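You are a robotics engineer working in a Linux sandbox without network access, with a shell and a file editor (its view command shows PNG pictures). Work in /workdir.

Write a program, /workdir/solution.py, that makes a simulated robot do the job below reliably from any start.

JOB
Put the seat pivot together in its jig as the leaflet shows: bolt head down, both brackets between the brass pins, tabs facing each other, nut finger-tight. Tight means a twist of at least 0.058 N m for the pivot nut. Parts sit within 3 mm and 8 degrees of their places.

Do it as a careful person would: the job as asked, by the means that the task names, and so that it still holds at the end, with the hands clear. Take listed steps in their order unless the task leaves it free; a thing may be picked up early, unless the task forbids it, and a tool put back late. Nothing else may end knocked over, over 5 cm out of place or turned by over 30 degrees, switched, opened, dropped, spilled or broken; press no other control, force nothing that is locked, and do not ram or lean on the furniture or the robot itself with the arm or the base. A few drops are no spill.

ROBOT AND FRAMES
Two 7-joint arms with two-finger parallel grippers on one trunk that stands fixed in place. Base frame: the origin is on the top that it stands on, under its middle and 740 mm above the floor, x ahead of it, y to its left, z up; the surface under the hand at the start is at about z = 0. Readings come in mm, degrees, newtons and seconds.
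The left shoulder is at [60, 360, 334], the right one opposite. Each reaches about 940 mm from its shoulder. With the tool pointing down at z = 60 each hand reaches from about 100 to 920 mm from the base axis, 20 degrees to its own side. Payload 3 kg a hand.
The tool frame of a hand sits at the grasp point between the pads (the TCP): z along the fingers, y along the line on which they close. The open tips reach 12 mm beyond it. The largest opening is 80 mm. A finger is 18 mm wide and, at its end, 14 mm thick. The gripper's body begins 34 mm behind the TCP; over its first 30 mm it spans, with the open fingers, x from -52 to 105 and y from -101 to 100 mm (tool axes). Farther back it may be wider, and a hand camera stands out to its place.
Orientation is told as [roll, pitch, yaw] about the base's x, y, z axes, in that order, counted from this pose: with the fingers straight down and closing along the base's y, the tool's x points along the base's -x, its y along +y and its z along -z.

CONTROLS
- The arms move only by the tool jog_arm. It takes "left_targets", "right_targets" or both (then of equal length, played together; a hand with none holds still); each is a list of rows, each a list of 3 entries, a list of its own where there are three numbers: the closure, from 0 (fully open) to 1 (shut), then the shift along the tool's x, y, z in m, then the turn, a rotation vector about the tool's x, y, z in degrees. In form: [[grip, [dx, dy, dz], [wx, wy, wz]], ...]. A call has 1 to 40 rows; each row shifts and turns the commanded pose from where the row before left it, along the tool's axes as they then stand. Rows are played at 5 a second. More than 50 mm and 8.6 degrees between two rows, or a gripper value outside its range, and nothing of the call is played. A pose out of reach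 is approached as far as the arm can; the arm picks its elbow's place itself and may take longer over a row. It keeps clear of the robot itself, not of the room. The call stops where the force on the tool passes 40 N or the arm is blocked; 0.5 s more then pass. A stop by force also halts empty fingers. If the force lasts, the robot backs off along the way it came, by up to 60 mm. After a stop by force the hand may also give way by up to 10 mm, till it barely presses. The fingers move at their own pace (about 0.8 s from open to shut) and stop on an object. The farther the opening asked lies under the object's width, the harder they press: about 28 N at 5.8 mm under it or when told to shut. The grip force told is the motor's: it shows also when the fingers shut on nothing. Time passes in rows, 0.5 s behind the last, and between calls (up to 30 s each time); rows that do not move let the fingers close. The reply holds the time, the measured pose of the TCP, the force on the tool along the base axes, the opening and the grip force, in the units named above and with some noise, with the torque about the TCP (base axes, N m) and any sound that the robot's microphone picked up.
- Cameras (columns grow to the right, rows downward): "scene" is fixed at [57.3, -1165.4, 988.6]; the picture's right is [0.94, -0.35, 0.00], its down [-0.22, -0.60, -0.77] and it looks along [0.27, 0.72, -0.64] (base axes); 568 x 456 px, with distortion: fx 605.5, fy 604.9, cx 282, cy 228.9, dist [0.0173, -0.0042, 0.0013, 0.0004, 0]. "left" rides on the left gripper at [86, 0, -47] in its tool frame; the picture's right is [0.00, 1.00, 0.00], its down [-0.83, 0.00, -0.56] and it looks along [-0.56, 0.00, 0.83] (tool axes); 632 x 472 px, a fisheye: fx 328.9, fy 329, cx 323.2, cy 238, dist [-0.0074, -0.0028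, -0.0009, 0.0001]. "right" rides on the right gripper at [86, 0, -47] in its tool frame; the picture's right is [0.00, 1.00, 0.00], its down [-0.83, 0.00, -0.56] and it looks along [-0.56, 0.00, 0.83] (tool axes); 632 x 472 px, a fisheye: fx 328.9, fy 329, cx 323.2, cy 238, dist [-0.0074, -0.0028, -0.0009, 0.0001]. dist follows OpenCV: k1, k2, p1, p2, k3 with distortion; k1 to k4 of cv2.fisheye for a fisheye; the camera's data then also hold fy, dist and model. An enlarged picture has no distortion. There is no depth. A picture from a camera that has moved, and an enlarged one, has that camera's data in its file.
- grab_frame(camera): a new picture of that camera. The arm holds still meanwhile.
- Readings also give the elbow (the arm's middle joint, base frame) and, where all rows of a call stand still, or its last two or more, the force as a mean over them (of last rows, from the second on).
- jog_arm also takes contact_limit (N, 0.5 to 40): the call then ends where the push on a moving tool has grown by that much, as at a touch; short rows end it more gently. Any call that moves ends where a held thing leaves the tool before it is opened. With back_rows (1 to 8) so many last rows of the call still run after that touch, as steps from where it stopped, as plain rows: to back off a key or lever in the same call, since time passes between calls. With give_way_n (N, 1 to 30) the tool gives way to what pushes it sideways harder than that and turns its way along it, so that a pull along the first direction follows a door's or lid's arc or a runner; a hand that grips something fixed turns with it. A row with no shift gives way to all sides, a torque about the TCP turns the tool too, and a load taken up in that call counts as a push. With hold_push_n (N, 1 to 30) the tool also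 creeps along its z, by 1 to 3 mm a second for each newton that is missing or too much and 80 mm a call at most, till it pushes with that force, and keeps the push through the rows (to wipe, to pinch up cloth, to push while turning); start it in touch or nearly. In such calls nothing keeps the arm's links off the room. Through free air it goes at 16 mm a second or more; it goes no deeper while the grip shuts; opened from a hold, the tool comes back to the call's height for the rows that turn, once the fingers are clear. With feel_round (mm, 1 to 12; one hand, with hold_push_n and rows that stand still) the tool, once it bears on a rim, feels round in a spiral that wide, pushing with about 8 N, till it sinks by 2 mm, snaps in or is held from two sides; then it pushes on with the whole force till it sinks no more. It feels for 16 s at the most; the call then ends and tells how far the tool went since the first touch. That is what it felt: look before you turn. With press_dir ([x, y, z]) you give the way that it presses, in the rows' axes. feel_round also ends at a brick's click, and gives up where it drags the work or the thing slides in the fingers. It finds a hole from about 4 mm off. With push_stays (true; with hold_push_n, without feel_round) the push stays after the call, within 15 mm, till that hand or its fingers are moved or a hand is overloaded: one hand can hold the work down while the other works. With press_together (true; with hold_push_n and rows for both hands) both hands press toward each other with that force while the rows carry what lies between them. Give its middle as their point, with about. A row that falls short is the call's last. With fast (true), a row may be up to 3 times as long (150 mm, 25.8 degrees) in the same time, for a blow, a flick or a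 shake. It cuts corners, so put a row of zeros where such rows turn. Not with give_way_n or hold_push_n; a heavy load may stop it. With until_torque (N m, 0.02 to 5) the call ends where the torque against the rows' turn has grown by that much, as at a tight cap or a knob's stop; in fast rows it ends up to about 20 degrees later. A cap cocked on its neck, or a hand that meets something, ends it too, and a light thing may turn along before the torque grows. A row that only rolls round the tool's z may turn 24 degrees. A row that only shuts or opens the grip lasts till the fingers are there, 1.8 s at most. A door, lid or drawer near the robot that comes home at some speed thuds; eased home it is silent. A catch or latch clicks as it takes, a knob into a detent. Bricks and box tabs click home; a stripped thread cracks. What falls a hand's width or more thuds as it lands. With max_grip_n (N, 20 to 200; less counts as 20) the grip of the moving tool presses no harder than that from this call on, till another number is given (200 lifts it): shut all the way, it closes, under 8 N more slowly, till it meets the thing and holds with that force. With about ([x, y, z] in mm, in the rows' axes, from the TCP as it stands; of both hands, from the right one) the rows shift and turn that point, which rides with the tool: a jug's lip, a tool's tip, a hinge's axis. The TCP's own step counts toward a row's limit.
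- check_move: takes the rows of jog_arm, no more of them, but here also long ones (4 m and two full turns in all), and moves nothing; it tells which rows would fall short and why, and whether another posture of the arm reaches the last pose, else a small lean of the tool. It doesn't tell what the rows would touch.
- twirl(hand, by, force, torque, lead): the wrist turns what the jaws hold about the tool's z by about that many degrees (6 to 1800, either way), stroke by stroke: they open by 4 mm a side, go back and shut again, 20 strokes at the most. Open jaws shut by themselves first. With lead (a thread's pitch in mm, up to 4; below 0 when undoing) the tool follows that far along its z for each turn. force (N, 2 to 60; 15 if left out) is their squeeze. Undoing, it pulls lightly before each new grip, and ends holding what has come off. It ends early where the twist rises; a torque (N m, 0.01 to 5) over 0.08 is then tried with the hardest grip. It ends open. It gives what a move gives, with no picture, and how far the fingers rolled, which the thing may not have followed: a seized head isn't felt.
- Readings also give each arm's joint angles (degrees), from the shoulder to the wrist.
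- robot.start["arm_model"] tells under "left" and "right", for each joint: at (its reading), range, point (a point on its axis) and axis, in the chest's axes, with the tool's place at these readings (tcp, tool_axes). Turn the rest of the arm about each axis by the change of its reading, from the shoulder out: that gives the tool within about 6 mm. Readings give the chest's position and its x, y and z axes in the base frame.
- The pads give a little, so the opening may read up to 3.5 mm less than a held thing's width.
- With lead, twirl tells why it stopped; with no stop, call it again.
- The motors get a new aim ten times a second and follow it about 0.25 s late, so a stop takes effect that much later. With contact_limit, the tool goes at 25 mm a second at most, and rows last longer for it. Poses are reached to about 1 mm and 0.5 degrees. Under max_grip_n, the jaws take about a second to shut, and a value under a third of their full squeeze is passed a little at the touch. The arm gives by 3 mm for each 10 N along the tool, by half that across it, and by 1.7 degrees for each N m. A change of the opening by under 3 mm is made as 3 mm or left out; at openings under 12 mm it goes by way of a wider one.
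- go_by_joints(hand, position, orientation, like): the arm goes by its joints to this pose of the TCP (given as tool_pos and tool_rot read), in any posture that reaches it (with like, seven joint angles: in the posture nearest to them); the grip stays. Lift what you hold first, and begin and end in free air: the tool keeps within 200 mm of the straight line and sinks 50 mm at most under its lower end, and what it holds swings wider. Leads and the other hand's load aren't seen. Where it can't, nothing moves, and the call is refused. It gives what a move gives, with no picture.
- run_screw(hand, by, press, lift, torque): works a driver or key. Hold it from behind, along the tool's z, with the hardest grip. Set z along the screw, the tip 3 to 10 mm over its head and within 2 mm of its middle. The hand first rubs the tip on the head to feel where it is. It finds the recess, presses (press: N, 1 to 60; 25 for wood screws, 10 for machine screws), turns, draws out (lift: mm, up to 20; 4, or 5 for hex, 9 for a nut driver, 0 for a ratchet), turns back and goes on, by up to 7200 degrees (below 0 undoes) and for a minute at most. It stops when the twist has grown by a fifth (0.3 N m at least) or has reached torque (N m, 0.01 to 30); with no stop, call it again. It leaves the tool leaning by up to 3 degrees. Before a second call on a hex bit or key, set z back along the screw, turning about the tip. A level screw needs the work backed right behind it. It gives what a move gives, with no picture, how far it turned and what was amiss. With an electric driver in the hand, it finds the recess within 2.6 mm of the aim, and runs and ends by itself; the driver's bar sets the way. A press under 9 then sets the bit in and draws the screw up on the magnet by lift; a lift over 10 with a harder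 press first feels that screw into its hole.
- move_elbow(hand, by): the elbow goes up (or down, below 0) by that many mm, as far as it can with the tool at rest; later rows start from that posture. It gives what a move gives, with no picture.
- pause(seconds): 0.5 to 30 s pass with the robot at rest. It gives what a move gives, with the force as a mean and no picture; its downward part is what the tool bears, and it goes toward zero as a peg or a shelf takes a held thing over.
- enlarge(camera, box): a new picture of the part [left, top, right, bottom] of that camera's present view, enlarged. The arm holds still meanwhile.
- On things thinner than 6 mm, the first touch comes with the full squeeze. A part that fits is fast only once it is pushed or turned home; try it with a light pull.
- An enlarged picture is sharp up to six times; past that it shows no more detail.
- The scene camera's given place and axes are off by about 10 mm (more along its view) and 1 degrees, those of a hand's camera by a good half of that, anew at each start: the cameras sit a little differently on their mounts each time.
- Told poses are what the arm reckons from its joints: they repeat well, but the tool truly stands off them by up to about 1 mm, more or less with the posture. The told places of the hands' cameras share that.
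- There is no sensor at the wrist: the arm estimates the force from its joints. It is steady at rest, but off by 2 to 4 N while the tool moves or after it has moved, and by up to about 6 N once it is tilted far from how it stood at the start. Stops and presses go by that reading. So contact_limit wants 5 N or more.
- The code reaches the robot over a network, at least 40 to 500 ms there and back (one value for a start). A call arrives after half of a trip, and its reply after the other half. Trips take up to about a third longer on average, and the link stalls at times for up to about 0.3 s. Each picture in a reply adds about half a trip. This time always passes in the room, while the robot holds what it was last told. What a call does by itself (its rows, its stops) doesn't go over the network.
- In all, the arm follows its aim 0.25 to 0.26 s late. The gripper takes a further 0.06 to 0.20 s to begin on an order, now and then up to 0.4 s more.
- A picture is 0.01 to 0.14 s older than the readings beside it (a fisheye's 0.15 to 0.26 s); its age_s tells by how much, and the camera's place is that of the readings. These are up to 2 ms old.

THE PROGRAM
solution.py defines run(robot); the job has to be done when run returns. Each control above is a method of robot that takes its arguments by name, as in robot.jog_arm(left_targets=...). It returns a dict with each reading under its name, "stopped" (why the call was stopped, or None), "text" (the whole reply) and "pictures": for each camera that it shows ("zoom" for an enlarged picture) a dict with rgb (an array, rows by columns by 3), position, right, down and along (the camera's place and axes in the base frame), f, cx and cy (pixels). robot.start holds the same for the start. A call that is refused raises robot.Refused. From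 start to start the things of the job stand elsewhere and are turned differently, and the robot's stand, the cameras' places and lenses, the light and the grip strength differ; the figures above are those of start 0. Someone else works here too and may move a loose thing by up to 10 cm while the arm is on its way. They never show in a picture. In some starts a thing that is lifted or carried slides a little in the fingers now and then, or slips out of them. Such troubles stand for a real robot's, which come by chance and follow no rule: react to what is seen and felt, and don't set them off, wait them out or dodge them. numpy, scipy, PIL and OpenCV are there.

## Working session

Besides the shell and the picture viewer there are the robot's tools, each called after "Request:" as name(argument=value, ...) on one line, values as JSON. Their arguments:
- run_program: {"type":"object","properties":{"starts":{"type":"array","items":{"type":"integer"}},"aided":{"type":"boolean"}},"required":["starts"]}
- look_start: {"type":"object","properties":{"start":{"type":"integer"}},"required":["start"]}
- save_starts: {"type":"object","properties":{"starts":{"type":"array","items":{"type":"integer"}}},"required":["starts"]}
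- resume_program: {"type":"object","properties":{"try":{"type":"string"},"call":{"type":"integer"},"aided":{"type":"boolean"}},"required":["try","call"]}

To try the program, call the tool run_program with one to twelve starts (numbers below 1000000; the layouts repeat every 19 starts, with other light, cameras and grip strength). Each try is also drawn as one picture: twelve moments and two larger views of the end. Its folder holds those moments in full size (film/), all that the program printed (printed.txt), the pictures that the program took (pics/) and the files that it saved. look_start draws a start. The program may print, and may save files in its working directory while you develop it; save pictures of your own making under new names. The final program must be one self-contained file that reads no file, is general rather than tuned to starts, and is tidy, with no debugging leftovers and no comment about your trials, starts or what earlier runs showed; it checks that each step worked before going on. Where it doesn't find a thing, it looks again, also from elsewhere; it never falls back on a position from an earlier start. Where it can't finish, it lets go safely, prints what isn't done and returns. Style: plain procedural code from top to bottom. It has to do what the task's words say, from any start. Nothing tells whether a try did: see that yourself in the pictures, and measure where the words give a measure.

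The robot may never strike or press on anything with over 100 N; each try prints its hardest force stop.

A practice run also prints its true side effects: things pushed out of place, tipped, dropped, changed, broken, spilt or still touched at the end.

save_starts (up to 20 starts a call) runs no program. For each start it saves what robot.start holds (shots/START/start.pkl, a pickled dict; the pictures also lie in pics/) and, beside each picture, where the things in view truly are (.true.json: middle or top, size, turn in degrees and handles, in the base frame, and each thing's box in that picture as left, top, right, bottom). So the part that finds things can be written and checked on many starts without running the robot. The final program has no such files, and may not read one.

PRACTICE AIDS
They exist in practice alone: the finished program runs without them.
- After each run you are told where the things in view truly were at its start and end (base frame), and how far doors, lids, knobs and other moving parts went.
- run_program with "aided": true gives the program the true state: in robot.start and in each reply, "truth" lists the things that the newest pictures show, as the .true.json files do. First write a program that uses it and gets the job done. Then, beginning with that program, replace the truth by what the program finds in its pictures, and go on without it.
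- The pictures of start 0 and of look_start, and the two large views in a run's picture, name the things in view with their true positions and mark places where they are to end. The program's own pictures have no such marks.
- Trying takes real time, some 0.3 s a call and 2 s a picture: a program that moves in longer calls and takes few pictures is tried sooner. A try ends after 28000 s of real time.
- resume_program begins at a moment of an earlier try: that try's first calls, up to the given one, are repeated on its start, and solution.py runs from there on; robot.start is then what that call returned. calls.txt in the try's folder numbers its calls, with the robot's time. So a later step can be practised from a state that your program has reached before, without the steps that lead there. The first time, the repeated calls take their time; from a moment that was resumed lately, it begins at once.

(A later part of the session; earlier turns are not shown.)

```bash
cd /workdir && cat src/20_arm.py src/25_move.py
```

```text
# ---------------------------------------------------------------- the arms

SIDE = {"left": -1.0, "right": 1.0}
UPPER_ARM = np.array([82.5, 0.0, 316.0])
FOREARM = np.array([-82.5, 0.0, 384.0])
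WRIST_TO_TCP = np.array([-88.0, 0.0, 207.0])
CAMERA_PLACE = np.array([86.0, 0.0, -48.0])
PARKED = np.array([-65.0, -25.0, 0.0, 125.0, 0.0, 80.0, -20.0])
READY = np.array([10.0, -30.0, 0.0, 135.0, 0.0, 75.0, 0.0])

HAND_BODY = [block((-22, -102, -62), (22, 102, -35), 8),
             block((-32, -102, -145), (32, 102, -62), 20),
             block((-53, -19, -82), (-22, 19, -37)),
             block((66, -17, -72), (106, 17, -34)),
             block((25, -10, -104), (90, 10, -62))]
FIXTURES = [post(0, 0, 55, 0, 110), block((-115, -40, 0), (70, 40, 125), 20),
            post(-80, 0, 40, 0, 1300), block((790, -900, 0), (900, 600, 1300))]


def fingers(opening):
    solids = []
    for side in (turn(), turn(z=180)):
        solids.append(block((-9, opening / 2, -10), (9, opening / 2 + 14, 12), pose=side))
        solids.append(block((-11, opening / 2 + 5, -36), (11, opening / 2 + 26, -10), pose=side))
    return solids


def spin(axis, angles):
    """Rotation matrices about the y (1) or the z (2) axis."""
    c, s = np.cos(np.radians(angles)), np.sin(np.radians(angles))
    i, j = (axis + 1) % 3, (axis + 2) % 3
    result = np.zeros((len(c), 3, 3))
    result[:, axis, axis] = 1
    result[:, i, i], result[:, i, j], result[:, j, i], result[:, j, j] = c, -s, s, c
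    return result


def shoulder_of(hand):
    return np.array([60.0, -360.0 * SIDE[hand], 334.0])


def chain(hand, joints):
    """For rows of joint angles: each link's axes, a point on each joint, and the TCP."""
    axes = [spin(2, SIDE[hand] * joints[:, 0])]
    for i in range(1, 7):
        axes.append(axes[-1] @ (spin(1, joints[:, i]) if i % 2
                                else spin(2, SIDE[hand] * joints[:, i])))
    shoulder = np.tile(shoulder_of(hand), (len(joints), 1))
    elbow = shoulder + axes[2] @ UPPER_ARM
    wrist = elbow + axes[3] @ FOREARM
    tcp = wrist + axes[5] @ WRIST_TO_TCP
    return axes, [shoulder, shoulder, shoulder, elbow, wrist, wrist, tcp]


def pose_at(hand, joints):
    axes, points = chain(hand, joints[None])
    pose = shift(*points[6][0])
    pose[:3, :3] = axes[6][0]
    return pose


def limit_room(hand, joints):
    low, high = np.array(state.robot.start["arm_model"][hand]["range"]).T
    return np.minimum(joints - low, high - joints).min(-1)


def postures(hand, pose):
    """The joint angles that reach pose, sampled over the last joint's range."""
    low, high = np.array(state.robot.start["arm_model"][hand]["range"]).T
    last = np.tile(np.arange(low[6], high[6], 2.0), 4)
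    wrist_way = np.tile(np.repeat([1, -1], len(last) // 4), 2)
    shoulder_way = np.repeat([1, -1], len(last) // 2)
    sixth = pose[:3, :3] @ spin(2, -SIDE[hand] * last)
    reach = pose[:3, 3] - sixth @ WRIST_TO_TCP - shoulder_of(hand)
    a, b = np.linalg.norm(UPPER_ARM), np.linalg.norm(FOREARM)
    bend = ((reach ** 2).sum(1) - a * a - b * b) / (2 * a * b)
    fourth = np.degrees(np.arccos(np.clip(bend, -1, 1)) + np.arccos(UPPER_ARM @ FOREARM / a / b))
    in_fourth = spin(1, -fourth) @ UPPER_ARM + FOREARM
    in_sixth = np.einsum("nij,ni->nj", sixth, reach)
    slope = in_fourth[:, 2] / np.hypot(in_sixth[:, 0], in_sixth[:, 2])
    pitch = np.degrees(np.arctan2(-in_sixth[:, 0], in_sixth[:, 2])
                       + wrist_way * np.arccos(np.clip(slope, -1, 1)))
    in_fifth = np.einsum("nij,nj->ni", spin(1, pitch), in_sixth)
    roll = np.degrees(np.arctan2(0, in_fourth[:, 0]) - np.arctan2(in_fifth[:, 1], in_fifth[:, 0]))
    third = sixth @ spin(1, -pitch) @ spin(2, -roll) @ spin(1, -fourth)
    swing = np.degrees(np.arctan2(shoulder_way * third[:, 1, 2], shoulder_way * third[:, 0, 2]))
    lift = shoulder_way * np.degrees(np.arccos(np.clip(third[:, 2, 2], -1, 1)))
    swivel = np.degrees(np.arctan2(shoulder_way * third[:, 2, 1], -shoulder_way * third[:, 2, 0]))
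    joints = np.c_[SIDE[hand] * swing, lift, SIDE[hand] * swivel, fourth,
                   SIDE[hand] * roll, pitch, last]
    joints = low + (joints - low) % 360
    return joints[(np.abs(bend) < 1) & (np.abs(slope) < 1) & (joints < high).all(1)]


def track(hand, joints, pose):
    """Move each posture to a pose nearby with the least joint motion; also tell the miss."""
    for _ in range(3):
        axes, points = chain(hand, joints)
        left = Rotation.from_matrix(pose[:3, :3] @ axes[6].transpose(0, 2, 1)).as_rotvec()
        error = np.c_[pose[:3, 3] - points[6], 300 * left]
        columns = []
        for i in range(7):
            axis = axes[i][:, :, 1] if i % 2 else SIDE[hand] * axes[i][:, :, 2]
            columns.append(np.c_[np.cross(axis, points[6] - points[i]), 300 * axis])
        jacobian = np.stack(columns, -1)
        square = jacobian @ jacobian.transpose(0, 2, 1) + 100 * np.eye(6)
        push = np.linalg.solve(square, error[..., None])
        joints = joints + np.degrees((jacobian * push).sum(1))
    return joints, np.linalg.norm(error, axis=1)


def link_balls(hand, joints):
    """Middles and radii of balls that cover the arm, from its foot to the hand."""
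    axes, points = chain(hand, joints)
    layout = [(0, 0, (0, 0, -280), 75), (0, 0, (0, 0, -200), 65), (0, 0, (0, 0, -110), 62),
              (0, 0, (0, -55, 0), 65), (0, 0, (0, 55, 0), 65),
              (1, 0, (0, 0, 110), 62), (1, 0, (0, 0, 210), 62),
              (3, 3, (0, -50, 0), 62), (3, 3, (0, 50, 0), 62), (3, 3, (-82, 0, 80), 62),
              (4, 4, (0, 0, -210), 62), (4, 4, (0, 60, -110), 55),
              (4, 4, (0, 60, 0), 58), (4, 4, (0, 0, 0), 56),
              (5, 4, (-88, 0, -25), 52), (5, 4, (-88, 0, 45), 50)]
    middles = [points[joint] + axes[link] @ np.array(place, float)
               for link, joint, place, _ in layout]
    return np.stack(middles, 1), np.array([ball[3] for ball in layout])


def obstacles(leave_out=()):
    """The solids of the room and of the things that lie about."""
    solids = list(FIXTURES)
    for thing in state.things:
        if not any(thing is other for other in leave_out):
            solids += placed(thing.pose, SOLIDS[thing.kind])
    return solids


def hand_points(hand, spacing):
    """Points on the hand and on what it holds, in the tool's frame."""
    solids = HAND_BODY + fingers(state.reading[hand + "_finger_gap"])
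    if state.held[hand] is not None:
        solids = solids + placed(state.held[hand].pose, SOLIDS[state.held[hand].kind])
    return skin(solids, spacing)


def arm_room(hand, joints, with_hand=False):
    """For rows of joint angles: the least gap to the room, to the arm itself and its twin.

    Without the hand it is a plan's check, in which the twin counts as parked.
    """
    middles, radii = link_balls(hand, joints)
    axes, points = chain(hand, joints)
    outline = hand_points(hand, 25 if with_hand else 45)
    tool = np.einsum("nij,kj->nki", axes[6], outline) + points[6][:, None]
    moving = np.concatenate([middles[:, 5:], tool], 1)
    sizes = np.r_[radii[5:], np.zeros(len(outline))]
    count = len(sizes) if with_hand else len(radii) - 5
    solids = near_to(obstacles(), moving[:, :count], 120)
    gaps = np.minimum(distance_to(solids, moving[:, :count]), moving[:, :count, 2])
    room = (gaps - sizes[:count]).min(1)
    twin = joints_of(OTHER[hand]) if with_hand else PARKED
    balls = list(zip(link_balls(OTHER[hand], twin[None])[0][0], radii))
    balls.append((carry(pose_at(OTHER[hand], twin), (0, 0, -60)), 115))
    for middle, radius in balls:
        room = np.minimum(room, (np.linalg.norm(moving - middle, axis=2) - sizes).min(1) - radius)
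    for i in range(7):
        gaps = np.linalg.norm(moving[:, 7:] - middles[:, i, None], axis=2) - sizes[7:]
        room = np.minimum(room, gaps.min(1) - radii[i])
    return room


def hand_room(points, poses, solids):
    """The least gap between points of the tool's frame, taken through poses, and the solids."""
    swept = np.stack([carry(pose, points) for pose in poses])
    return distance_to(near_to(solids, swept, 40), swept).min()


def best_posture(hand, poses):
    """The posture at the first pose from which the arm best passes through all the others.

    Returns its cost and joint angles; the cost is infinite where there is none.
    """
    first = postures(hand, poses[0])
    first = first[limit_room(hand, first) > 3]
    first = first[::1 + len(first) // 80]
    if not len(first):
        return np.inf, None
    joints, limits, room = first, limit_room(hand, first), arm_room(hand, first)
    cost = np.abs(first - joints_of(hand)).max(1) / 150 + (np.abs(first[:, 2]) / 110) ** 2
    for start, end in zip(poses, poses[1:]):
        for pose in steps(start, end, 20, 8):
            before = joints
            joints, miss = track(hand, joints, pose)
            limits = np.minimum(limits, limit_room(hand, joints))
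            cost += np.where(miss > 1.5, np.inf, (np.abs(joints - before).max(1) / 20) ** 4)
        room = np.minimum(room, arm_room(hand, joints))
    cost += 2 * np.clip(1 - limits / 20, 0, 2) ** 2 + 2 * np.clip(1 - room / 50, 0, 2) ** 2
    cost[(limits < 2) | (room < 8)] = np.inf
    return cost.min(), first[cost.argmin()]


def way_is_clear(hand, start, end):
    count = int(np.abs(end - start).max() / 3) + 2
    room = arm_room(hand, np.linspace(start, end, count), with_hand=True)
    return room.min() >= min(30, room[0] - 3, room[-1] - 3)


def joint_way(hand, goal):
    """Postures that lead from the present one to goal by clear, straight joint moves."""
    start = joints_of(hand)
    if way_is_clear(hand, start, goal):
        return [goal]
    ends = []
    for joints in (start, goal):
        raised, pose = joints[None], pose_at(hand, joints)
        for above in steps(pose, shift(z=max(20, 330 - pose[2, 3])) @ pose, 20, 8):
            higher, miss = track(hand, raised, above)
            if miss[0] > 1.5 or limit_room(hand, higher)[0] < 2:
                break
            raised = higher
        ends.append(raised[0] if way_is_clear(hand, joints, raised[0]) else joints)
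    middle = (ends[0] + ends[1]) / 2
    ready = np.r_[middle[0], READY[1:6], middle[6]]
    trials = [middle, (middle + ready) / 2, ready, READY]
    trials += list(middle + np.random.default_rng(0).normal(0, 30, (60, 7)))
    for via in trials:
        if (limit_room(hand, via) > 3 and arm_room(hand, via[None], with_hand=True)[0] > 30
                and way_is_clear(hand, ends[0], via) and way_is_clear(hand, via, ends[1])):
            return [ends[0], via, ends[1], goal]
    raise Setback("no clear way for the %s arm" % hand)


# ---------------------------------------------------------------- moving

def command(name, **arguments):
    """Call one of the robot's controls and keep its readings."""
    try:
        reply = getattr(state.robot, name)(**arguments)
    except state.robot.Refused as refusal:
        raise Setback("%s was refused: %s" % (name, refusal))
    if "left_tool_pos" in reply:
        state.reading = reply
    return reply


def joints_of(hand):
    return np.array(state.reading[hand + "_joint angles"], float)


def tool_pose(hand):
    roll, pitch, yaw = state.reading[hand + "_tool_rot"]
    return (shift(*state.reading[hand + "_tool_pos"])
            @ turn(z=yaw) @ turn(y=pitch) @ turn(x=roll) @ turn(y=180))


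def rows_through(hand, poses, length=45.0):
    rows, start = [], tool_pose(hand)
    for end in poses:
        for pose in steps(start, end, length, 8.0):
            way = inverse(start) @ pose
            rows.append([state.grip[hand], (way[:3, 3] / 1000).tolist(), twist_of(way).tolist()])
            start = pose
    return rows


def play(hand, rows, **options):
    """Play rows of any number. Returns why they were stopped, or None."""
    for i in range(0, len(rows), 40):
        stopped = command("jog_arm", **{hand + "_targets": rows[i:i + 40]}, **options)["stopped"]
        if stopped:
            return stopped
    return None


def still(hand, count=1):
    return [[state.grip[hand], [0.0] * 3, [0.0] * 3]] * count


def glide(hand, *poses, length=45.0, **options):
    """Move the tool in straight lines through free air."""
    stopped = play(hand, rows_through(hand, poses, length) + still(hand), **options)
    if stopped or np.linalg.norm(tool_pose(hand)[:3, 3] - poses[-1][:3, 3]) > 8:
        raise Setback("the %s hand did not get there: %s" % (hand, stopped))


def go_to_posture(hand, goal):
    """Go by the joints, in stretches short enough to keep to the way that was checked."""
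    start = joints_of(hand)
    for end in joint_way(hand, goal):
        swing = np.abs(end - start)
        if swing.max() < 0.5:
            continue
        count = int(np.ceil(max(swing[:6].max() / 70, swing[6] / 120)))
        for joints in np.linspace(start, end, count + 1)[1:]:
            pose = pose_at(hand, joints)
            angles = Rotation.from_matrix((pose @ turn(y=180))[:3, :3]).as_euler("xyz", True)
            reply = command("go_by_joints", hand=hand, position=pose[:3, 3].tolist(),
                            orientation=angles.tolist(), like=joints.tolist())
            if reply["stopped"] or np.linalg.norm(tool_pose(hand)[:3, 3] - pose[:3, 3]) > 8:
                raise Setback("the %s arm was stopped: %s" % (hand, reply["stopped"]))
        start = end


def park(hand):
    if np.abs(joints_of(hand) - PARKED)[:6].max() > 15:
        go_to_posture(hand, PARKED)


def travel(hand, *poses):
    """Go to the first pose, in a posture that also passes through the others."""
    park(OTHER[hand])
    cost, goal = best_posture(hand, poses)
    if not np.isfinite(cost):
        raise Setback("out of the %s arm's reach" % hand)
    go_to_posture(hand, goal)


def set_opening(hand, opening):
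    state.grip[hand] = float(np.clip(1 - opening / 80, 0, 1))
    play(hand, still(hand, 2))


def begin(robot):
    state.robot, state.reading = robot, robot.start
    state.grip = dict.fromkeys(HANDS, 0.0)
    state.held = dict.fromkeys(HANDS)
    state.mount = {hand: np.eye(4) for hand in HANDS}
    state.camera_in_tool = {
        hand: inverse(tool_pose(hand)) @ as_view(robot.start["pictures"][hand], hand).told
        for hand in HANDS}
    state.things, state.leads = [], []
```

```bash
cd /workdir && cat src/50_grasp.py src/60_job.py
```

```text
# ---------------------------------------------------------------- choosing a grasp
#
# A hold is (drawback, pose of the tool in the part's frame, width between the fingers).

TABLE = [block((-300, -1200, -50), (1200, 1200, 0))]
HOVER = 20.0
SPARE = 9.0


def holds_on(kind):
    """The ways to hold a part, the best first."""
    holds = []

    def add(drawback, frame, width, leans, depths, offsets=(0,)):
        for lean in leans:
            for rank, depth in enumerate(depths):
                for offset in offsets:
                    tool = frame @ pointing_down((0, 0, 0), 0, lean) @ shift(offset, 0, -depth)
                    holds.append((drawback + abs(lean) / 25 + 0.5 * rank + abs(offset) / 5,
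                                  tool, width))

    if kind == "bolt":
        add(0, shift(z=-16) @ turn(z=0), 8.0, (0, -20, -45), (0,))
        add(2, shift(z=-16), 8.0, (-70,), (0, 6, 9))
    elif kind == "nut":
        add(0, shift(z=1), 13.0, (0,), (9.2,), (0, 3, -3))
    elif kind in BRACKETS:
        for way in (0, 180):
            for length in (BEND_END + 12, BEND_END + 19, BEND_END + 26, 18, 24, 31, 50, 60, 70, 80):
                drawback = 1.0 if LEG < length < BEND_END else 0.3
                add(drawback, on_strip(length) @ turn(z=way), 2 * STRIP,
                    (0, 15, -15, -30, -45), (4, 7, 9.5, 11))
            tab = tab_frame(1 if kind == "lower bracket" else -1)
            for length in (9, 14):
                frame = on_strip(BEND_END + SECOND_LEG) @ turn(z=way)
                frame[:3, 3] = carry(tab, (length, 0, 0))
                add(0.2, frame, 2 * STRIP, (0, 10, 20, -10, -20, -30, -45), (0, 5))
    else:
        top, width = shift(z=HEIGHT[kind] / 2), 2 * RADIUS[kind]
        if kind == "tube":
            add(0, top @ shift(z=-7), width, (0, 15, -15, -30, -45), (0, 4))
            add(0, top @ shift(z=-14), width, (-70, -80), (2.5, 5), (0, 7))
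        else:
            depths = (4, 7, 9.5, 11.2) if kind == "washer" else (7.9, 9, 10.5)
            add(0, np.eye(4), width, (0, 15, -15, -30, -45), depths, (0, 4, -4))
            add(0, np.eye(4), width, (-70, -80), (5, 7, 9), (0, 4, -4, 7, -7))
    return sorted(holds, key=lambda hold: hold[0])


def look_alikes(kind, pose):
    """The poses in which the part would look the same as at pose."""
    if kind in BRACKETS:
        return [pose]
    if kind == "nut":
        return [pose @ turn(z=yaw) for yaw in range(30, 390, 60)]
    if tilt_of(pose) > 5:
        pose = pose @ turn(z=-np.degrees(np.arctan2(pose[2, 0], pose[2, 1])) + 90)
    flips = (0,) if kind == "bolt" else (0, 180)
    return [pose @ turn(x=flip) @ turn(z=yaw) for flip in flips for yaw in range(0, 360, 15)]


def seat_of(kind):
    """Where the part belongs, on what is in the jig so far."""
    jig = the("jig").pose
    if kind == "bolt":
        return jig @ shift(z=POCKET_FLOOR + BOLT_LENGTH)
    below = sum(HEIGHT[thing.kind] for thing in state.things if thing.fitted and thing.kind != "bolt")
    return jig @ shift(z=PLATE_TOP + below + HEIGHT[kind] / 2)


def entry_height(kind):
    """How far above its seat the part is when it first meets the pocket or the bolt."""
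    if kind == "bolt":
        return PLATE_TOP - POCKET_FLOOR
    return POCKET_FLOOR + BOLT_LENGTH - seat_of(kind)[2, 3] + HEIGHT[kind] / 2


def hand_skin(opening):
    return np.vstack([skin(fingers(opening), 3.5), skin(HAND_BODY, 9)])


def backed_off(tool, distance):
    """The tool drawn back along the steepest line that keeps between the fingers."""
    way = unit(UP - tool[:3, 1] * tool[2, 1])
    return shift(*distance * way) @ tool


def ways_to_take(thing, hold, width):
    """A list of (drawback, poses from above the part to lifted), for one hold."""
    points, solids = hand_skin(width + SPARE), obstacles([thing]) + TABLE
    itself = placed(thing.pose, SOLIDS[thing.kind])
    ways = []
    for pose in look_alikes(thing.kind, thing.pose):
        tool = pose @ hold
        lean = 180 - tilt_of(tool)
        if lean > 55 or hand_room(points, [tool], solids) < 1.0:
            continue
        room = hand_room(points, [backed_off(tool, d) for d in (6, 14, 26, 45)], solids)
        if room > 1.2 and hand_room(points, [backed_off(tool, d) for d in (0, 12, 25)], itself) > 1:
            ways.append((2.5 * max(0, 1 - room / 7) + (lean / 40) ** 2,
                         [backed_off(tool, 50), tool, shift(z=45) @ tool]))
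    return sorted(ways, key=lambda way: way[0])


def ways_to_put(kind, hold, width, seats=None):
    """A list of (drawback, poses from above the jig to where the part is let go)."""
    seat, entry = seat_of(kind), entry_height(kind)
    points, solids = hand_skin(width + 8), obstacles() + TABLE
    may_drop = kind in ("washer", "spacer", "tube")
    ways = []
    for pose in seats or look_alikes(kind, seat):
        tool = pose @ hold
        if tilt_of(tool) < 95:
            continue
        heights = np.r_[np.arange(entry + HOVER, 0, -5), 0]
        rooms = np.array([hand_room(points, [shift(z=z) @ tool], solids) for z in heights])
        free = np.minimum.accumulate(rooms + np.where(heights < 3, 1.5, 0)) > 2.5
        if not (free[-1] or may_drop and (heights[free] < entry - 12).any()):
            continue
        drop = heights[free][-1]
        hover = shift(z=heights[0]) @ tool
        target = carry(seat, (0, 0, entry - HEIGHT[kind] / 2)) if kind != "bolt" else carry(
            seat, (0, 0, entry - BOLT_LENGTH))
        hides = not in_sight(carry(hover, CAMERA_PLACE), target, solids_of("jig"))
        tight = max(0, 1 - rooms[heights > drop + 9].min() / 10)
        ways.append((drop / 25 + 2 * hides + 2 * tight, [hover, shift(z=drop) @ tool]))
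    return sorted(ways, key=lambda way: way[0])


def easiest(hand, ways, bound=np.inf):
    """The way that has the least drawback for this arm: (drawback, poses)."""
    best = (np.inf, None)
    here = tool_pose(hand)
    ranked = sorted((drawback + np.linalg.norm(twist_of(inverse(turn(y=180)) @ poses[0])) / 400, i)
                    for i, (drawback, poses) in enumerate(ways))
    for drawback, i in ranked:
        if drawback + 1.0 > min(best[0], bound):
            break
        cost = drawback + best_posture(hand, ways[i][1])[0]
        if cost < best[0]:
            best = (cost, ways[i][1])
    return best


def plan_grasp(thing):
    """The hand, poses and width for a grasp with which the part can also be put in place."""
    best = (np.inf, None, None, None)
    for drawback, hold, width in holds_on(thing.kind):
        if drawback + 2.0 > best[0]:
            break
        takes = ways_to_take(thing, hold, width)
        if not takes or drawback + takes[0][0] + 2.0 > best[0]:
            continue
        puts = ways_to_put(thing.kind, hold, width)
        if not puts:
            continue
        for hand in hands_for(thing.pose[:3, 3]):
            take, poses = easiest(hand, takes, best[0] - drawback - puts[0][0] - 1.0)
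            if poses is not None:
                total = drawback + take + easiest(hand, puts, best[0] - drawback - take)[0]
                if total < best[0]:
                    best = (total, hand, poses, width)
    if best[1] is None:
        raise Setback("there is no way to grasp the %s" % thing.kind)
    note("grasp cost", best[0])
    return best[1:]


# ---------------------------------------------------------------- picking up

def press(hand, goal, step, limit=6.0):
    """Move slowly to goal. Returns whether something was met on the way."""
    return bool(play(hand, rows_through(hand, [goal], step) + still(hand), contact_limit=limit))


def look_before_grasp(hand, thing):
    """Measure the part once more from just above it. Returns the change of its pose."""
    kind, pose = thing.kind, thing.pose
    middle = middle_of(kind, pose)
    if kind in BRACKETS:
        view, slack = close_up(hand, middle, 70), (1.5, 1.5, 0.7, 0.5, 0.5, 1)
    else:
        view, slack = close_up(hand, middle, 36 if kind == "tube" else 22), (2, 2, 0.3, 0, 0, 3)
    blockers = near_to(obstacles([thing]), np.array([middle, camera_of(view)[:3, 3]]), 50)
    support, thing.pose = match(view, kind, [pose], shift(*middle), 5, slack, blockers)
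    note("before grasp", kind, support, middle_of(kind, thing.pose) - middle, view=view, items=[(kind, thing.pose)])
    if support < 0.42:
        thing.pose = pose
        raise Setback("the %s is no longer where it was" % kind)
    return thing.pose @ inverse(pose)


def check_grip(hand):
    held = state.held[hand]
    gap = state.reading[hand + "_finger_gap"]
    if not held.width - 5 < gap < held.width + 2.5:
        raise Setback("the fingers do not hold the %s (opening %.1f mm)" % (held.kind, gap))


def look_at_held(hand):
    """Measure how the part sits between the fingers."""
    check_grip(hand)
    held, tool = state.held[hand], tool_pose(hand)
    kind, pose = held.kind, tool @ held.pose
    pinch = tool @ shift(*held.pinch)
    if kind == "bolt":
        middle, radius = carry(pose, (0, 0, -40)), 62
    else:
        middle, radius = middle_of(kind, pose), {"tube": 36}.get(kind, 70 if kind in BRACKETS else 22)
    views = [close_up(hand, middle, radius)]
    poses = [pinch @ turn(y=angle) @ inverse(pinch) @ pose
             for angle in sorted(range(-12, 13, 2), key=abs)]
    support, pose = match(views[0], kind, poses, facing_plane(views[0], middle), 7,
                          (2, 0.5, 2, 1.5, 4, 2), about=pinch)
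    if kind == "bolt":
        head = carry(pose, (0, 0, 3 - BOLT_LENGTH))
        views.append(close_up(hand, head, 16))
        poses = [pose @ turn(z=yaw) for yaw in range(-30, 30, 3)]
        pose = search(views[1:], kind, poses, 1.5, 0.25, plane=facing_plane(views[1], head), blockers=[])[0][1]
        support, pose = refine(views, kind, pose, (0.5, 0.5, 1, 0.3, 0.3, 3), 0.4, wobble=0)
    elif kind in BRACKETS:
        views.append(close_up(hand, pose[:3, 3], 24))
        support, pose = refine(views, kind, pose, (1, 1, 1, 1, 1, 1), 0.4, wobble=0)
    change = inverse(tool @ held.pose) @ pose
    note("held", kind, support, change[:3, 3], twist_of(change), state.reading[hand + "_finger_gap"], view=views[-1], items=[(kind, pose)])
    if support < 0.35:
        raise Setback("the %s cannot be made out between the fingers" % kind)
    held.pose = inverse(tool) @ pose


def pick_up(kind):
    """Find the next part of this kind and lift it. Returns the hand that holds it."""
    thing = locate(kind)
    hand, poses, width = plan_grasp(thing)
    set_opening(hand, width + SPARE)
    travel(hand, *poses)
    play(hand, still(hand))
    grasp = look_before_grasp(hand, thing) @ poses[1]
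    glide(hand, backed_off(grasp, 30), length=15)
    for distance, step in ((8, 5), (3, 2.5), (0, 1.5)):
        if press(hand, backed_off(grasp, distance), step) and distance:
            raise Setback("the fingers met something above the %s" % kind)
    note("at grasp", (inverse(grasp) @ tool_pose(hand))[:3, 3])
    tool = tool_pose(hand)
    state.grip[hand] = 1.0
    play(hand, still(hand, 3))
    pose = inverse(tool) @ thing.pose
    points = carry(pose, skin(SOLIDS[kind], 2))
    pinched = points[(np.abs(points - (0, 0, 1)) < (9, width, 11)).all(1)]
    middle = (pinched.min(0) + pinched.max(0)) / 2
    forget(thing)
    state.held[hand] = SimpleNamespace(kind=kind, width=width, pinch=middle * (1, 0, 1),
                                       pose=shift(y=-middle[1]) @ pose)
    check_grip(hand)
    glide(hand, shift(z=45) @ tool, length=9)
    look_at_held(hand)
    return hand


# ---------------------------------------------------------------- putting in place

def nearest_alike(kind, seat, pose):
    """Of the poses in which the part sits in its seat, the one that is nearest to pose."""
    if kind in BRACKETS:
        return seat
    period = 60 if kind == "bolt" else 1
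    flips = (0, 180) if kind in ("washer", "spacer", "tube") else (0,)
    return min((seat @ turn(z=yaw) @ turn(x=flip) for yaw in range(0, 360, period) for flip in flips),
               key=lambda each: np.linalg.norm(twist_of(inverse(each) @ pose)))


def look_at_jig(hand):
    """Measure the jig, and the bolt in it, as this hand now sees them. Returns the bolt's tip."""
    jig, held = the("jig"), state.held[hand]
    carried = [] if held is None else placed(tool_pose(hand) @ held.pose, SOLIDS[held.kind])
    view = close_up(hand, carry(jig.pose, (18, 8, 45)), 85)
    support, pose = refine([view], "jig", jig.pose, (1.5, 1.5, 1, 0, 0, 0.15), 1.2,
                           carried + fitted_solids())
    note("jig", support, pose[:3, 3], yaw_of(pose), view=view, items=[("jig", pose)])
    if support < 0.35:
        raise Setback("the jig cannot be made out")
    jig.pose = pose
    tip = seat_of("bolt")
    if held is not None and held.kind == "bolt":
        view = close_up(hand, carry(pose, (0, 0, PLATE_TOP)), 18)
        support, jig.pose = refine([view], "jig", pose, (0.3, 0.3, 0, 0, 0, 0), 0.4, carried)
        note("pocket", support, jig.pose[:3, 3], view=view, items=[("jig", jig.pose)])
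        return seat_of("bolt")
    others = [solid for thing in state.things if thing.fitted and thing.kind != "bolt"
              for solid in placed(thing.pose, SOLIDS[thing.kind])]
    view = close_up(hand, tip[:3, 3] - 4 * UP, 18)
    support, pose = bolt_at(view, tip, 4, carried + others + solids_of("jig"))
    note("tip", support, pose[:3, 3] - tip[:3, 3], view=view, items=[("bolt", pose)])
    if support < 0.35:
        raise Setback("the bolt's tip cannot be made out")
    return pose


def aim_at_seat(hand):
    """From above the jig: the tool's poses for the part to meet the bolt, and to be seated."""
    held = state.held[hand]
    look_at_held(hand)
    tip = look_at_jig(hand)
    seat = nearest_alike(held.kind, seat_of(held.kind), tool_pose(hand) @ held.pose)
    seated = seat @ inverse(held.pose)
    offset = (tip - seat_of("bolt"))[:2, 3]
    return shift(*offset, entry_height(held.kind)) @ seated, seated


def height_over(hand, pose):
    return tool_pose(hand)[2, 3] - pose[2, 3]


def feel_way_in(hand, entry, offset):
    """Lower the part to its entry and a little beyond. Returns whether it went in."""
    entry = shift(*offset) @ entry
    for height, step in ((9, 4), (4.5, 2), (1.5, 1.2)):
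        if press(hand, shift(z=height) @ entry, step):
            break
    else:
        note("at entry", tool_pose(hand)[:3, 3] - entry[:3, 3], twist_of(inverse(entry) @ tool_pose(hand)))
        press(hand, shift(z=-5) @ entry, 1.0)
    note("went to", tool_pose(hand)[:3, 3] - entry[:3, 3], state.reading[hand + "_wrist_force"])
    return height_over(hand, entry) < -3


def let_go(hand):
    held = state.held[hand]
    set_opening(hand, held.width + 8)
    state.held[hand] = None


def put_in_place(hand):
    """Carry the held part to the jig and set it on its seat."""
    held = state.held[hand]
    kind = held.kind
    seats = [seat_of(kind) @ turn(z=yaw) for yaw in range(0, 360, 60)] if kind == "bolt" else None
    poses = easiest(hand, ways_to_put(kind, inverse(held.pose), held.width, seats))[1]
    if poses is None:
        raise Setback("the %s cannot be put in place as it is held" % kind)
    drop = poses[1][2, 3] - poses[0][2, 3] + entry_height(kind) + HOVER
    travel(hand, *poses)
    play(hand, still(hand))
    for offset in [(0, 0), (0, 0)] + list(arc((0, 0), 0.6, 0, 300, 6)):
        entry, seated = aim_at_seat(hand)
        glide(hand, shift(z=HOVER - 4) @ entry)
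        if kind == "nut":
            press(hand, shift(z=4) @ entry, 2)
            press(hand, shift(z=-4) @ entry, 0.8)
            note("nut at", tool_pose(hand)[:3, 3] - entry[:3, 3], state.reading[hand + "_wrist_force"])
            for i in range(3):
                reply = command("twirl", hand=hand, by=1080, force=15, torque=0.07, lead=1.25)
                note(reply["text"])
            break
        if feel_way_in(hand, entry, offset):
            if height_over(hand, seated) > drop + 4:
                press(hand, shift(z=drop + 3) @ seated, 4, 10)
            met = press(hand, shift(z=drop or -2) @ seated, 1.0)
            note("seated", met, drop, tool_pose(hand)[:3, 3] - seated[:3, 3], state.reading[hand + "_wrist_force"])
            break
        glide(hand, shift(z=HOVER) @ entry, length=6)
    else:
        raise Setback("the %s does not go in" % kind)
    let_go(hand)
    add_thing(kind, seat_of(kind)).fitted = True
    glide(hand, shift(z=HOVER + 10) @ entry, length=12)
    look_at_jig(hand)


def run(robot):
    begin(robot)
    wide, closer = survey()
    note_fixtures(wide, closer)
    for hand in HANDS:
        calibrate(hand)
    jig = the("jig").pose
    note_fixtures(wide, closer)
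    the("jig").pose = jig
    note_parts(closer)
    for kind in ORDER:
        put_in_place(pick_up(kind))
    for hand in HANDS:
        park(hand)
```

```bash
cd /workdir && cat src/00_head.py src/10_geom.py src/15_shapes.py
```

```text
"""Assemble the seat pivot in its jig.

Order, from the leaflet: bolt (head in the hexagon pocket), lower bracket (tab
up), washer, spacer, tube, spacer, washer, upper bracket (tab down), nut.

Lengths are in mm and angles in degrees. A pose is a 4 x 4 matrix, in the base
frame unless its name says otherwise.
"""
from types import SimpleNamespace

import cv2
import numpy as np
from scipy import ndimage
from scipy.optimize import least_squares
from scipy.spatial.transform import Rotation

HANDS = ("left", "right")
OTHER = {"left": "right", "right": "left"}

# What the program knows: the robot, its last readings and the things it has seen.
state = SimpleNamespace()


class Setback(Exception):
    """A step did not work. It may be tried again."""


# ---------------------------------------------------------------- geometry

def unit(v):
    return v / (np.linalg.norm(v, axis=-1, keepdims=True) + 1e-12)


def wrap(angle, period=360.0):
    return (angle + period / 2) % period - period / 2


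def shift(x=0.0, y=0.0, z=0.0):
    pose = np.eye(4)
    pose[:3, 3] = x, y, z
    return pose


def turn(x=0.0, y=0.0, z=0.0):
    """The pose that turns by this rotation vector."""
    pose = np.eye(4)
    pose[:3, :3] = Rotation.from_rotvec([x, y, z], degrees=True).as_matrix()
    return pose


def inverse(pose):
    return np.linalg.inv(pose)


def carry(pose, points):
    """Points of the pose's own frame, in the frame that the pose is given in."""
    return np.asarray(points, float) @ pose[:3, :3].T + pose[:3, 3]


def twist_of(pose):
    return Rotation.from_matrix(pose[:3, :3]).as_rotvec(degrees=True)


def yaw_of(pose):
    return np.degrees(np.arctan2(pose[1, 0], pose[0, 0]))


def tilt_of(pose):
    return np.degrees(np.arccos(np.clip(pose[2, 2], -1, 1)))


def between(start, end, part):
    """The pose that lies this part of the way from start to end."""
    pose = start @ turn(*part * twist_of(inverse(start) @ end))
    pose[:3, 3] = start[:3, 3] + part * (end[:3, 3] - start[:3, 3])
    return pose


def steps(start, end, length, angle):
    """Poses along the straight way to end, at most this length and angle apart."""
    way = inverse(start) @ end
    count = int(np.ceil(max(np.linalg.norm(way[:3, 3]) / length,
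                            np.linalg.norm(twist_of(way)) / angle, 1)))
    return [between(start, end, (i + 1) / count) for i in range(count)]


def pointing_down(point, yaw, lean=0.0):
    """A tool pose at point. With lean above 0 the camera's side is the lower one."""
    return shift(*point) @ turn(z=yaw) @ turn(y=180 - lean)


def block(low, high, radius=0.0, pose=np.eye(4)):
    """A solid: a box in the frame of pose, with its upright edges rounded."""
    low, high = np.array(low, float), np.array(high, float)
    return pose @ shift(*(low + high) / 2), (high - low) / 2, radius


def post(x, y, radius, bottom, top):
    return block((x - radius, y - radius, bottom), (x + radius, y + radius, top), radius)


def placed(pose, solids):
    return [(pose @ frame, half, radius) for frame, half, radius in solids]


def distance_to(solids, points):
    """Distance from each point to the nearest solid, below 0 inside of one."""
    best = np.full(points.shape[:-1], 1e3)
    for frame, half, radius in solids:
        out = np.abs((points - frame[:3, 3]) @ frame[:3, :3]) - half
        x, y, z = out[..., 0] + radius, out[..., 1] + radius, out[..., 2]
        flat = np.hypot(np.maximum(x, 0), np.maximum(y, 0))
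        flat += np.minimum(np.maximum(x, y), 0) - radius
        gap = np.hypot(np.maximum(flat, 0), np.maximum(z, 0))
        best = np.minimum(best, gap + np.minimum(np.maximum(flat, z), 0))
    return best


def near_to(solids, points, reach):
    """The solids that may come within reach of the box round these points."""
    low, high = points.reshape(-1, 3).min(0) - reach, points.reshape(-1, 3).max(0) + reach
    return [solid for solid in solids
            if (np.abs(solid[0][:3, 3] - (low + high) / 2)
                < np.abs(solid[0][:3, :3]) @ solid[1] + (high - low) / 2).all()]


def skin(solids, spacing):
    """Points on the surfaces of the solids."""
    points = [np.zeros((0, 3))]
    for frame, half, radius in solids:
        axes = [np.linspace(-h, h, int(np.ceil(2 * h / spacing)) + 1) for h in half]
        grid = np.stack(np.meshgrid(*axes), -1).reshape(-1, 3)
        grid = grid[(np.abs(grid) > half - 1e-6).any(1)]
        core = np.clip(grid[:, :2], radius - half[:2], half[:2] - radius)
        out = grid[:, :2] - core
        length = np.linalg.norm(out, axis=1, keepdims=True)
        grid[:, :2] = core + out * np.minimum(1, radius / np.maximum(length, 1e-9))
        points.append(carry(frame, grid))
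    return np.vstack(points)


# ---------------------------------------------------------------- shapes of the things
#
# Each kind of thing has SOLIDS, to keep clear of, and EDGES, to be found in pictures.
# A row of edges holds a point, the tangent there, the normals of the two faces that
# meet there, and 1 if it shows only as the outline of a round face.

UP = np.array([0.0, 0.0, 1.0])


def edge_rows(points, tangents, first, second, smooth=0.0):
    parts = np.broadcast_arrays(points, unit(np.asarray(tangents, float)), first, second)
    return np.c_[np.hstack(parts), np.full(len(points), smooth)]


def moved_edges(pose, edges):
    turned = (edges[:, 3:12].reshape(-1, 3) @ pose[:3, :3].T).reshape(-1, 9)
    return np.c_[carry(pose, edges[:, :3]), turned, edges[:, 12]]


def arc(middle, radius, start, end, count):
    angles = np.radians(np.linspace(start, end, count))
    return np.asarray(middle) + radius * np.c_[np.cos(angles), np.sin(angles)]


def rim(corners, height, spacing, face=UP):
    """Edges along a level line of corners that has the material on its left."""
    corners = np.c_[np.asarray(corners, float), np.full(len(corners), height)]
    along = np.r_[0, np.cumsum(np.linalg.norm(np.diff(corners, axis=0), axis=1))]
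    count = max(2, round(along[-1] / spacing))
    marks = (np.arange(count) + 0.5) * along[-1] / count
    points = np.stack([np.interp(marks, along, column) for column in corners.T], 1)
    tangents = unit(np.diff(corners, axis=0))[np.searchsorted(along, marks) - 1]
    return edge_rows(points, tangents, np.cross(tangents, UP), face)


def slab(corners, bottom, top, spacing):
    return np.vstack([rim(corners, top, spacing), rim(corners, bottom, spacing, -UP)])


def rectangle(x0, y0, x1, y1):
    return [(x0, y0), (x1, y0), (x1, y1), (x0, y1), (x0, y0)]


def lathe(profile, spacing, x=0.0, y=0.0):
    """Edges of a round thing. The (radius, height) profile has the material on its left."""
    profile = np.array(profile, float)
    runs = np.diff(profile, axis=0)
    normals = unit(np.c_[runs[:, 1], -runs[:, 0]])

    def swept(pair, degrees):
        return np.c_[pair[0] * np.cos(np.radians(degrees)), pair[0] * np.sin(np.radians(degrees)),
                     np.full(len(degrees), pair[1])]

    rows = []
    for i in range(1, len(runs)):
        round_ = np.linspace(0, 360, max(10, round(6.28 * profile[i, 0] / spacing)), False)
        rows.append(edge_rows(swept(profile[i], round_), swept((1, 0), round_ + 90),
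                              swept(normals[i - 1], round_), swept(normals[i], round_)))
    round_ = np.arange(0, 360, 6.0)
    for start, run, normal in zip(profile, runs, normals):
        if run[1] > 3.5:
            count = int(np.clip(run[1] / spacing, 2, 20))
            for part in (np.arange(count) + 0.5) / count:
                rows.append(edge_rows(swept(start + part * run, round_), swept(run, round_),
                                      swept(normal, round_ - 3), swept(normal, round_ + 3), 1))
    return moved_edges(shift(x, y), np.vstack(rows))


def ring(radius, height, bevel, mouth):
    """Edges of a ring with a countersunk bore, about its middle."""
    half, sink = height / 2, mouth - 4.3
    upper = [(radius, half - bevel), (radius - bevel, half), (mouth, half),
             (4.3, half - sink)]
    lower = [(r, -z) for r, z in upper[::-1]]
    return lathe([(4.3, 0)] + lower + upper + [(4.3, 0)], 1.3)


def hexagon(radius):
    return arc((0, 0), radius, 0, 360, 7)


def hex_corners(radius, bottom, top):
    """The upright edges of a hexagon."""
    heights = np.linspace(bottom, top, 5)[1:-1]
    return np.vstack([edge_rows(np.c_[np.tile(arc((0, 0), radius, a, a, 1), (3, 1)), heights], UP,
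                                turn(z=a - 30)[:3, 0], turn(z=a + 30)[:3, 0])
                      for a in range(0, 360, 60)])


# The brackets: a strip that runs from the pivot hole along x, bends round to the left and
# ends in a tab. The origin is in the middle of the hole.
STRIP, THICK, LEG, BEND, SWEEP, SECOND_LEG = 10.5, 3.9, 42.0, 24.1, 130.0, 37.3
TAB_SLOPE, TAB_LENGTH = 60.0, 22.2
BEND_END = LEG + np.radians(SWEEP) * BEND


def on_strip(length):
    """The pose on a bracket's middle line this far from the hole, with x along the line."""
    angle = np.clip(np.degrees((length - LEG) / BEND), 0, SWEEP)
    return shift(min(length, LEG), BEND) @ turn(z=angle) @ shift(max(0, length - BEND_END), -BEND)


def tab_frame(tab_way):
    """The pose at the root of a tab that points up (1) or down (-1), with x along the tab."""
    return on_strip(BEND_END + SECOND_LEG) @ turn(y=-tab_way * TAB_SLOPE)


def bracket(tab_way):
    """Edges and solids of a bracket."""
    line = [on_strip(s) for s in np.r_[np.linspace(LEG, BEND_END, 40), BEND_END + SECOND_LEG]]
    outline = np.vstack([[carry(pose, (0, STRIP, 0))[:2] for pose in line[::-1]],
                         arc((0, 0), STRIP, 90, 270, 20),
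                         [carry(pose, (0, -STRIP, 0))[:2] for pose in line]])
    tab_outline = np.vstack([[(2, -STRIP)], arc((TAB_LENGTH, 0), STRIP, -90, 90, 20), [(2, STRIP)]])
    tab, half = tab_frame(tab_way), THICK / 2
    edges = np.vstack([
        slab(outline, -half, half, 2.5), slab(arc((0, 0), 4.22, 360, 0, 40), -half, half, 1.2),
        moved_edges(tab, slab(tab_outline, -half, half, 2.5)),
        moved_edges(tab, slab(arc((TAB_LENGTH, 0), 4.25, 360, 0, 40), -half, half, 2.5))])
    solids = [block((-STRIP, -STRIP, -half), (LEG + STRIP, STRIP, half), STRIP),
              block((0, -STRIP, -half), (SECOND_LEG, STRIP, half), 0, on_strip(BEND_END)),
              block((0, -STRIP, -half), (TAB_LENGTH, STRIP, half), 0, tab)]
    solids += placed(tab, [post(TAB_LENGTH, 0, STRIP, -half, half)])
    solids += [block((-STRIP, -STRIP, -half), (STRIP, STRIP, half), STRIP, on_strip(s))
               for s in np.linspace(LEG, BEND_END, 7)[1:]]
    return edges, solids


# The jig's origin is on the table under the pocket, with x towards the pins.
PLATE_TOP, POCKET_FLOOR, PIN_TOP, BOLT_LENGTH = 15.8, 10.0, 112.0, 100.3
PINS = [(36.0, -15.3), (36.0, 15.3)]
SHEET = shift(y=-96.6, z=5.6) @ turn(x=60)
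RIBS = [(-75.0, -26.0), (-20.0, -26.0)]
CUP = (-75.0, 20.0)
PEGS = [(x + along, y, top) for x, y in ((43.7, -27.5), (92.2, -11.7), (70.0, 33.4))
        for along, top in ((0, 42), (-130, 20))]

EDGES, SOLIDS = {}, {}
EDGES["lower bracket"], SOLIDS["lower bracket"] = bracket(1)
EDGES["upper bracket"], SOLIDS["upper bracket"] = bracket(-1)
EDGES["strip"] = EDGES["lower bracket"][EDGES["lower bracket"][:, 11] > 0.99]

RADIUS = {"washer": 12.0, "spacer": 8.9, "tube": 11.0, "nut": 8.5}
HEIGHT = {"washer": 4.5, "spacer": 11.0, "tube": 48.0, "nut": 9.0,
          "lower bracket": 4.0, "upper bracket": 4.0}
for name, bevel, mouth in (("washer", 0.4, 5.0), ("spacer", 0.5, 5.1), ("tube", 0.4, 5.3)):
    EDGES[name] = ring(RADIUS[name], HEIGHT[name], bevel, mouth)
    SOLIDS[name] = [post(0, 0, RADIUS[name], -HEIGHT[name] / 2, HEIGHT[name] / 2)]

EDGES["nut"] = np.vstack([
    lathe([(4.1, 0), (4.1, -3.9), (4.65, -4.5), (8.5, -4.5), (8.5, -3.4), (6.5, -2.2)], 1.3),
    lathe([(7.5, 3.8), (6.3, 4.5), (4.65, 4.5), (4.1, 3.9), (4.1, 0)], 1.3),
    rim(hexagon(7.5), 4.2, 1.3), rim(hexagon(7.5), -2.3, 1.3, -UP), hex_corners(7.5, -2.5, 3.9)])
SOLIDS["nut"] = [post(0, 0, 8.5, -4.5, -3), post(0, 0, 7, -3, 4.5)]

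# The bolt's origin is in the middle of its tip, and its head lies towards -z.
EDGES["bolt"] = np.vstack([
    lathe([(4, -95), (4, -24), (4, -1.1), (3.15, 0), (0, 0)], 1.2),
    slab(hexagon(7.5), 0.3 - BOLT_LENGTH, -95, 1.3), hex_corners(7.5, -BOLT_LENGTH, -95)])
EDGES["bolt"] = EDGES["bolt"][np.abs(EDGES["bolt"][:, 2] + 24) > 0.01]
SOLIDS["bolt"] = [post(0, 0, 4, -95, 0), post(0, 0, 7, -BOLT_LENGTH, -95)]

EDGES["jig"] = np.vstack(
    [rim(rectangle(-24, -24, 82, 66), PLATE_TOP, 4), rim(hexagon(7.7)[::-1], PLATE_TOP, 1.5),
     rim(rectangle(-59.7, -49.7, 109.7, 79.7), 9.8, 10)]
    + [rim(arc((x, y), 5.3, 0, 360, 30), 12, 3) for x in (-49, 99) for y in (-39, 69)]
    + [lathe([(3.9, 30), (3.9, 102)], 6, x, y) for x, y in PINS])
SOLIDS["jig"] = ([block((-60, -50, 0), (110, 80, 10)), block((-24, -24, 10), (82, 66, PLATE_TOP))]
                 + [post(x, y, 5.3, 10, 13) for x in (-49, 99) for y in (-39, 69)]
                 + [post(x, y, 4, PLATE_TOP, PIN_TOP) for x, y in PINS])

EDGES["board"] = np.vstack(
    [slab(rectangle(-110, -55, 110, 55), 0, 8, 6), rim(arc(CUP, 16, 0, 360, 40), 30, 3),
     rim(arc(CUP, 8.25, 360, 0, 40), 30, 3)]
    + [rim(rectangle(x - 5, y - 18, x + 5, y + 18), 16, 5) for x, y in RIBS])
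SOLIDS["board"] = ([block((-110, -55, 0), (110, 55, 8)), post(*CUP, 16, 8, 30)]
                   + [block((x - 5, y - 18, 8), (x + 5, y + 18, 16)) for x, y in RIBS])

EDGES["rest"] = np.vstack([slab(rectangle(-122.5, -47.5, 122.5, 47.5), 0, 8, 6),
                           moved_edges(shift(-103, -27.5, 22), EDGES["strip"][::3])]
                          + [lathe([(6, 12), (6, top), (0, top)], 3, x, y) for x, y, top in PEGS[::2]])
SOLIDS["rest"] = ([block((-122.5, -47.5, 0), (122.5, 47.5, 8))]
                  + [post(x, y, 6, 8, top) for x, y, top in PEGS])

EDGES["leaflet"] = moved_edges(SHEET, rim([(-210, 200), (-210, 0), (210, 0), (210, 200)], 0, 6))
SOLIDS["leaflet"] = [block((-211, 0, -60), (211, 298, 0), pose=SHEET),
                     block((-211, -97, 0), (211, 0, 6)),
                     block((-211, -50, 0), (211, 100, 86)), block((-211, 0, 0), (211, 100, 173))]
```

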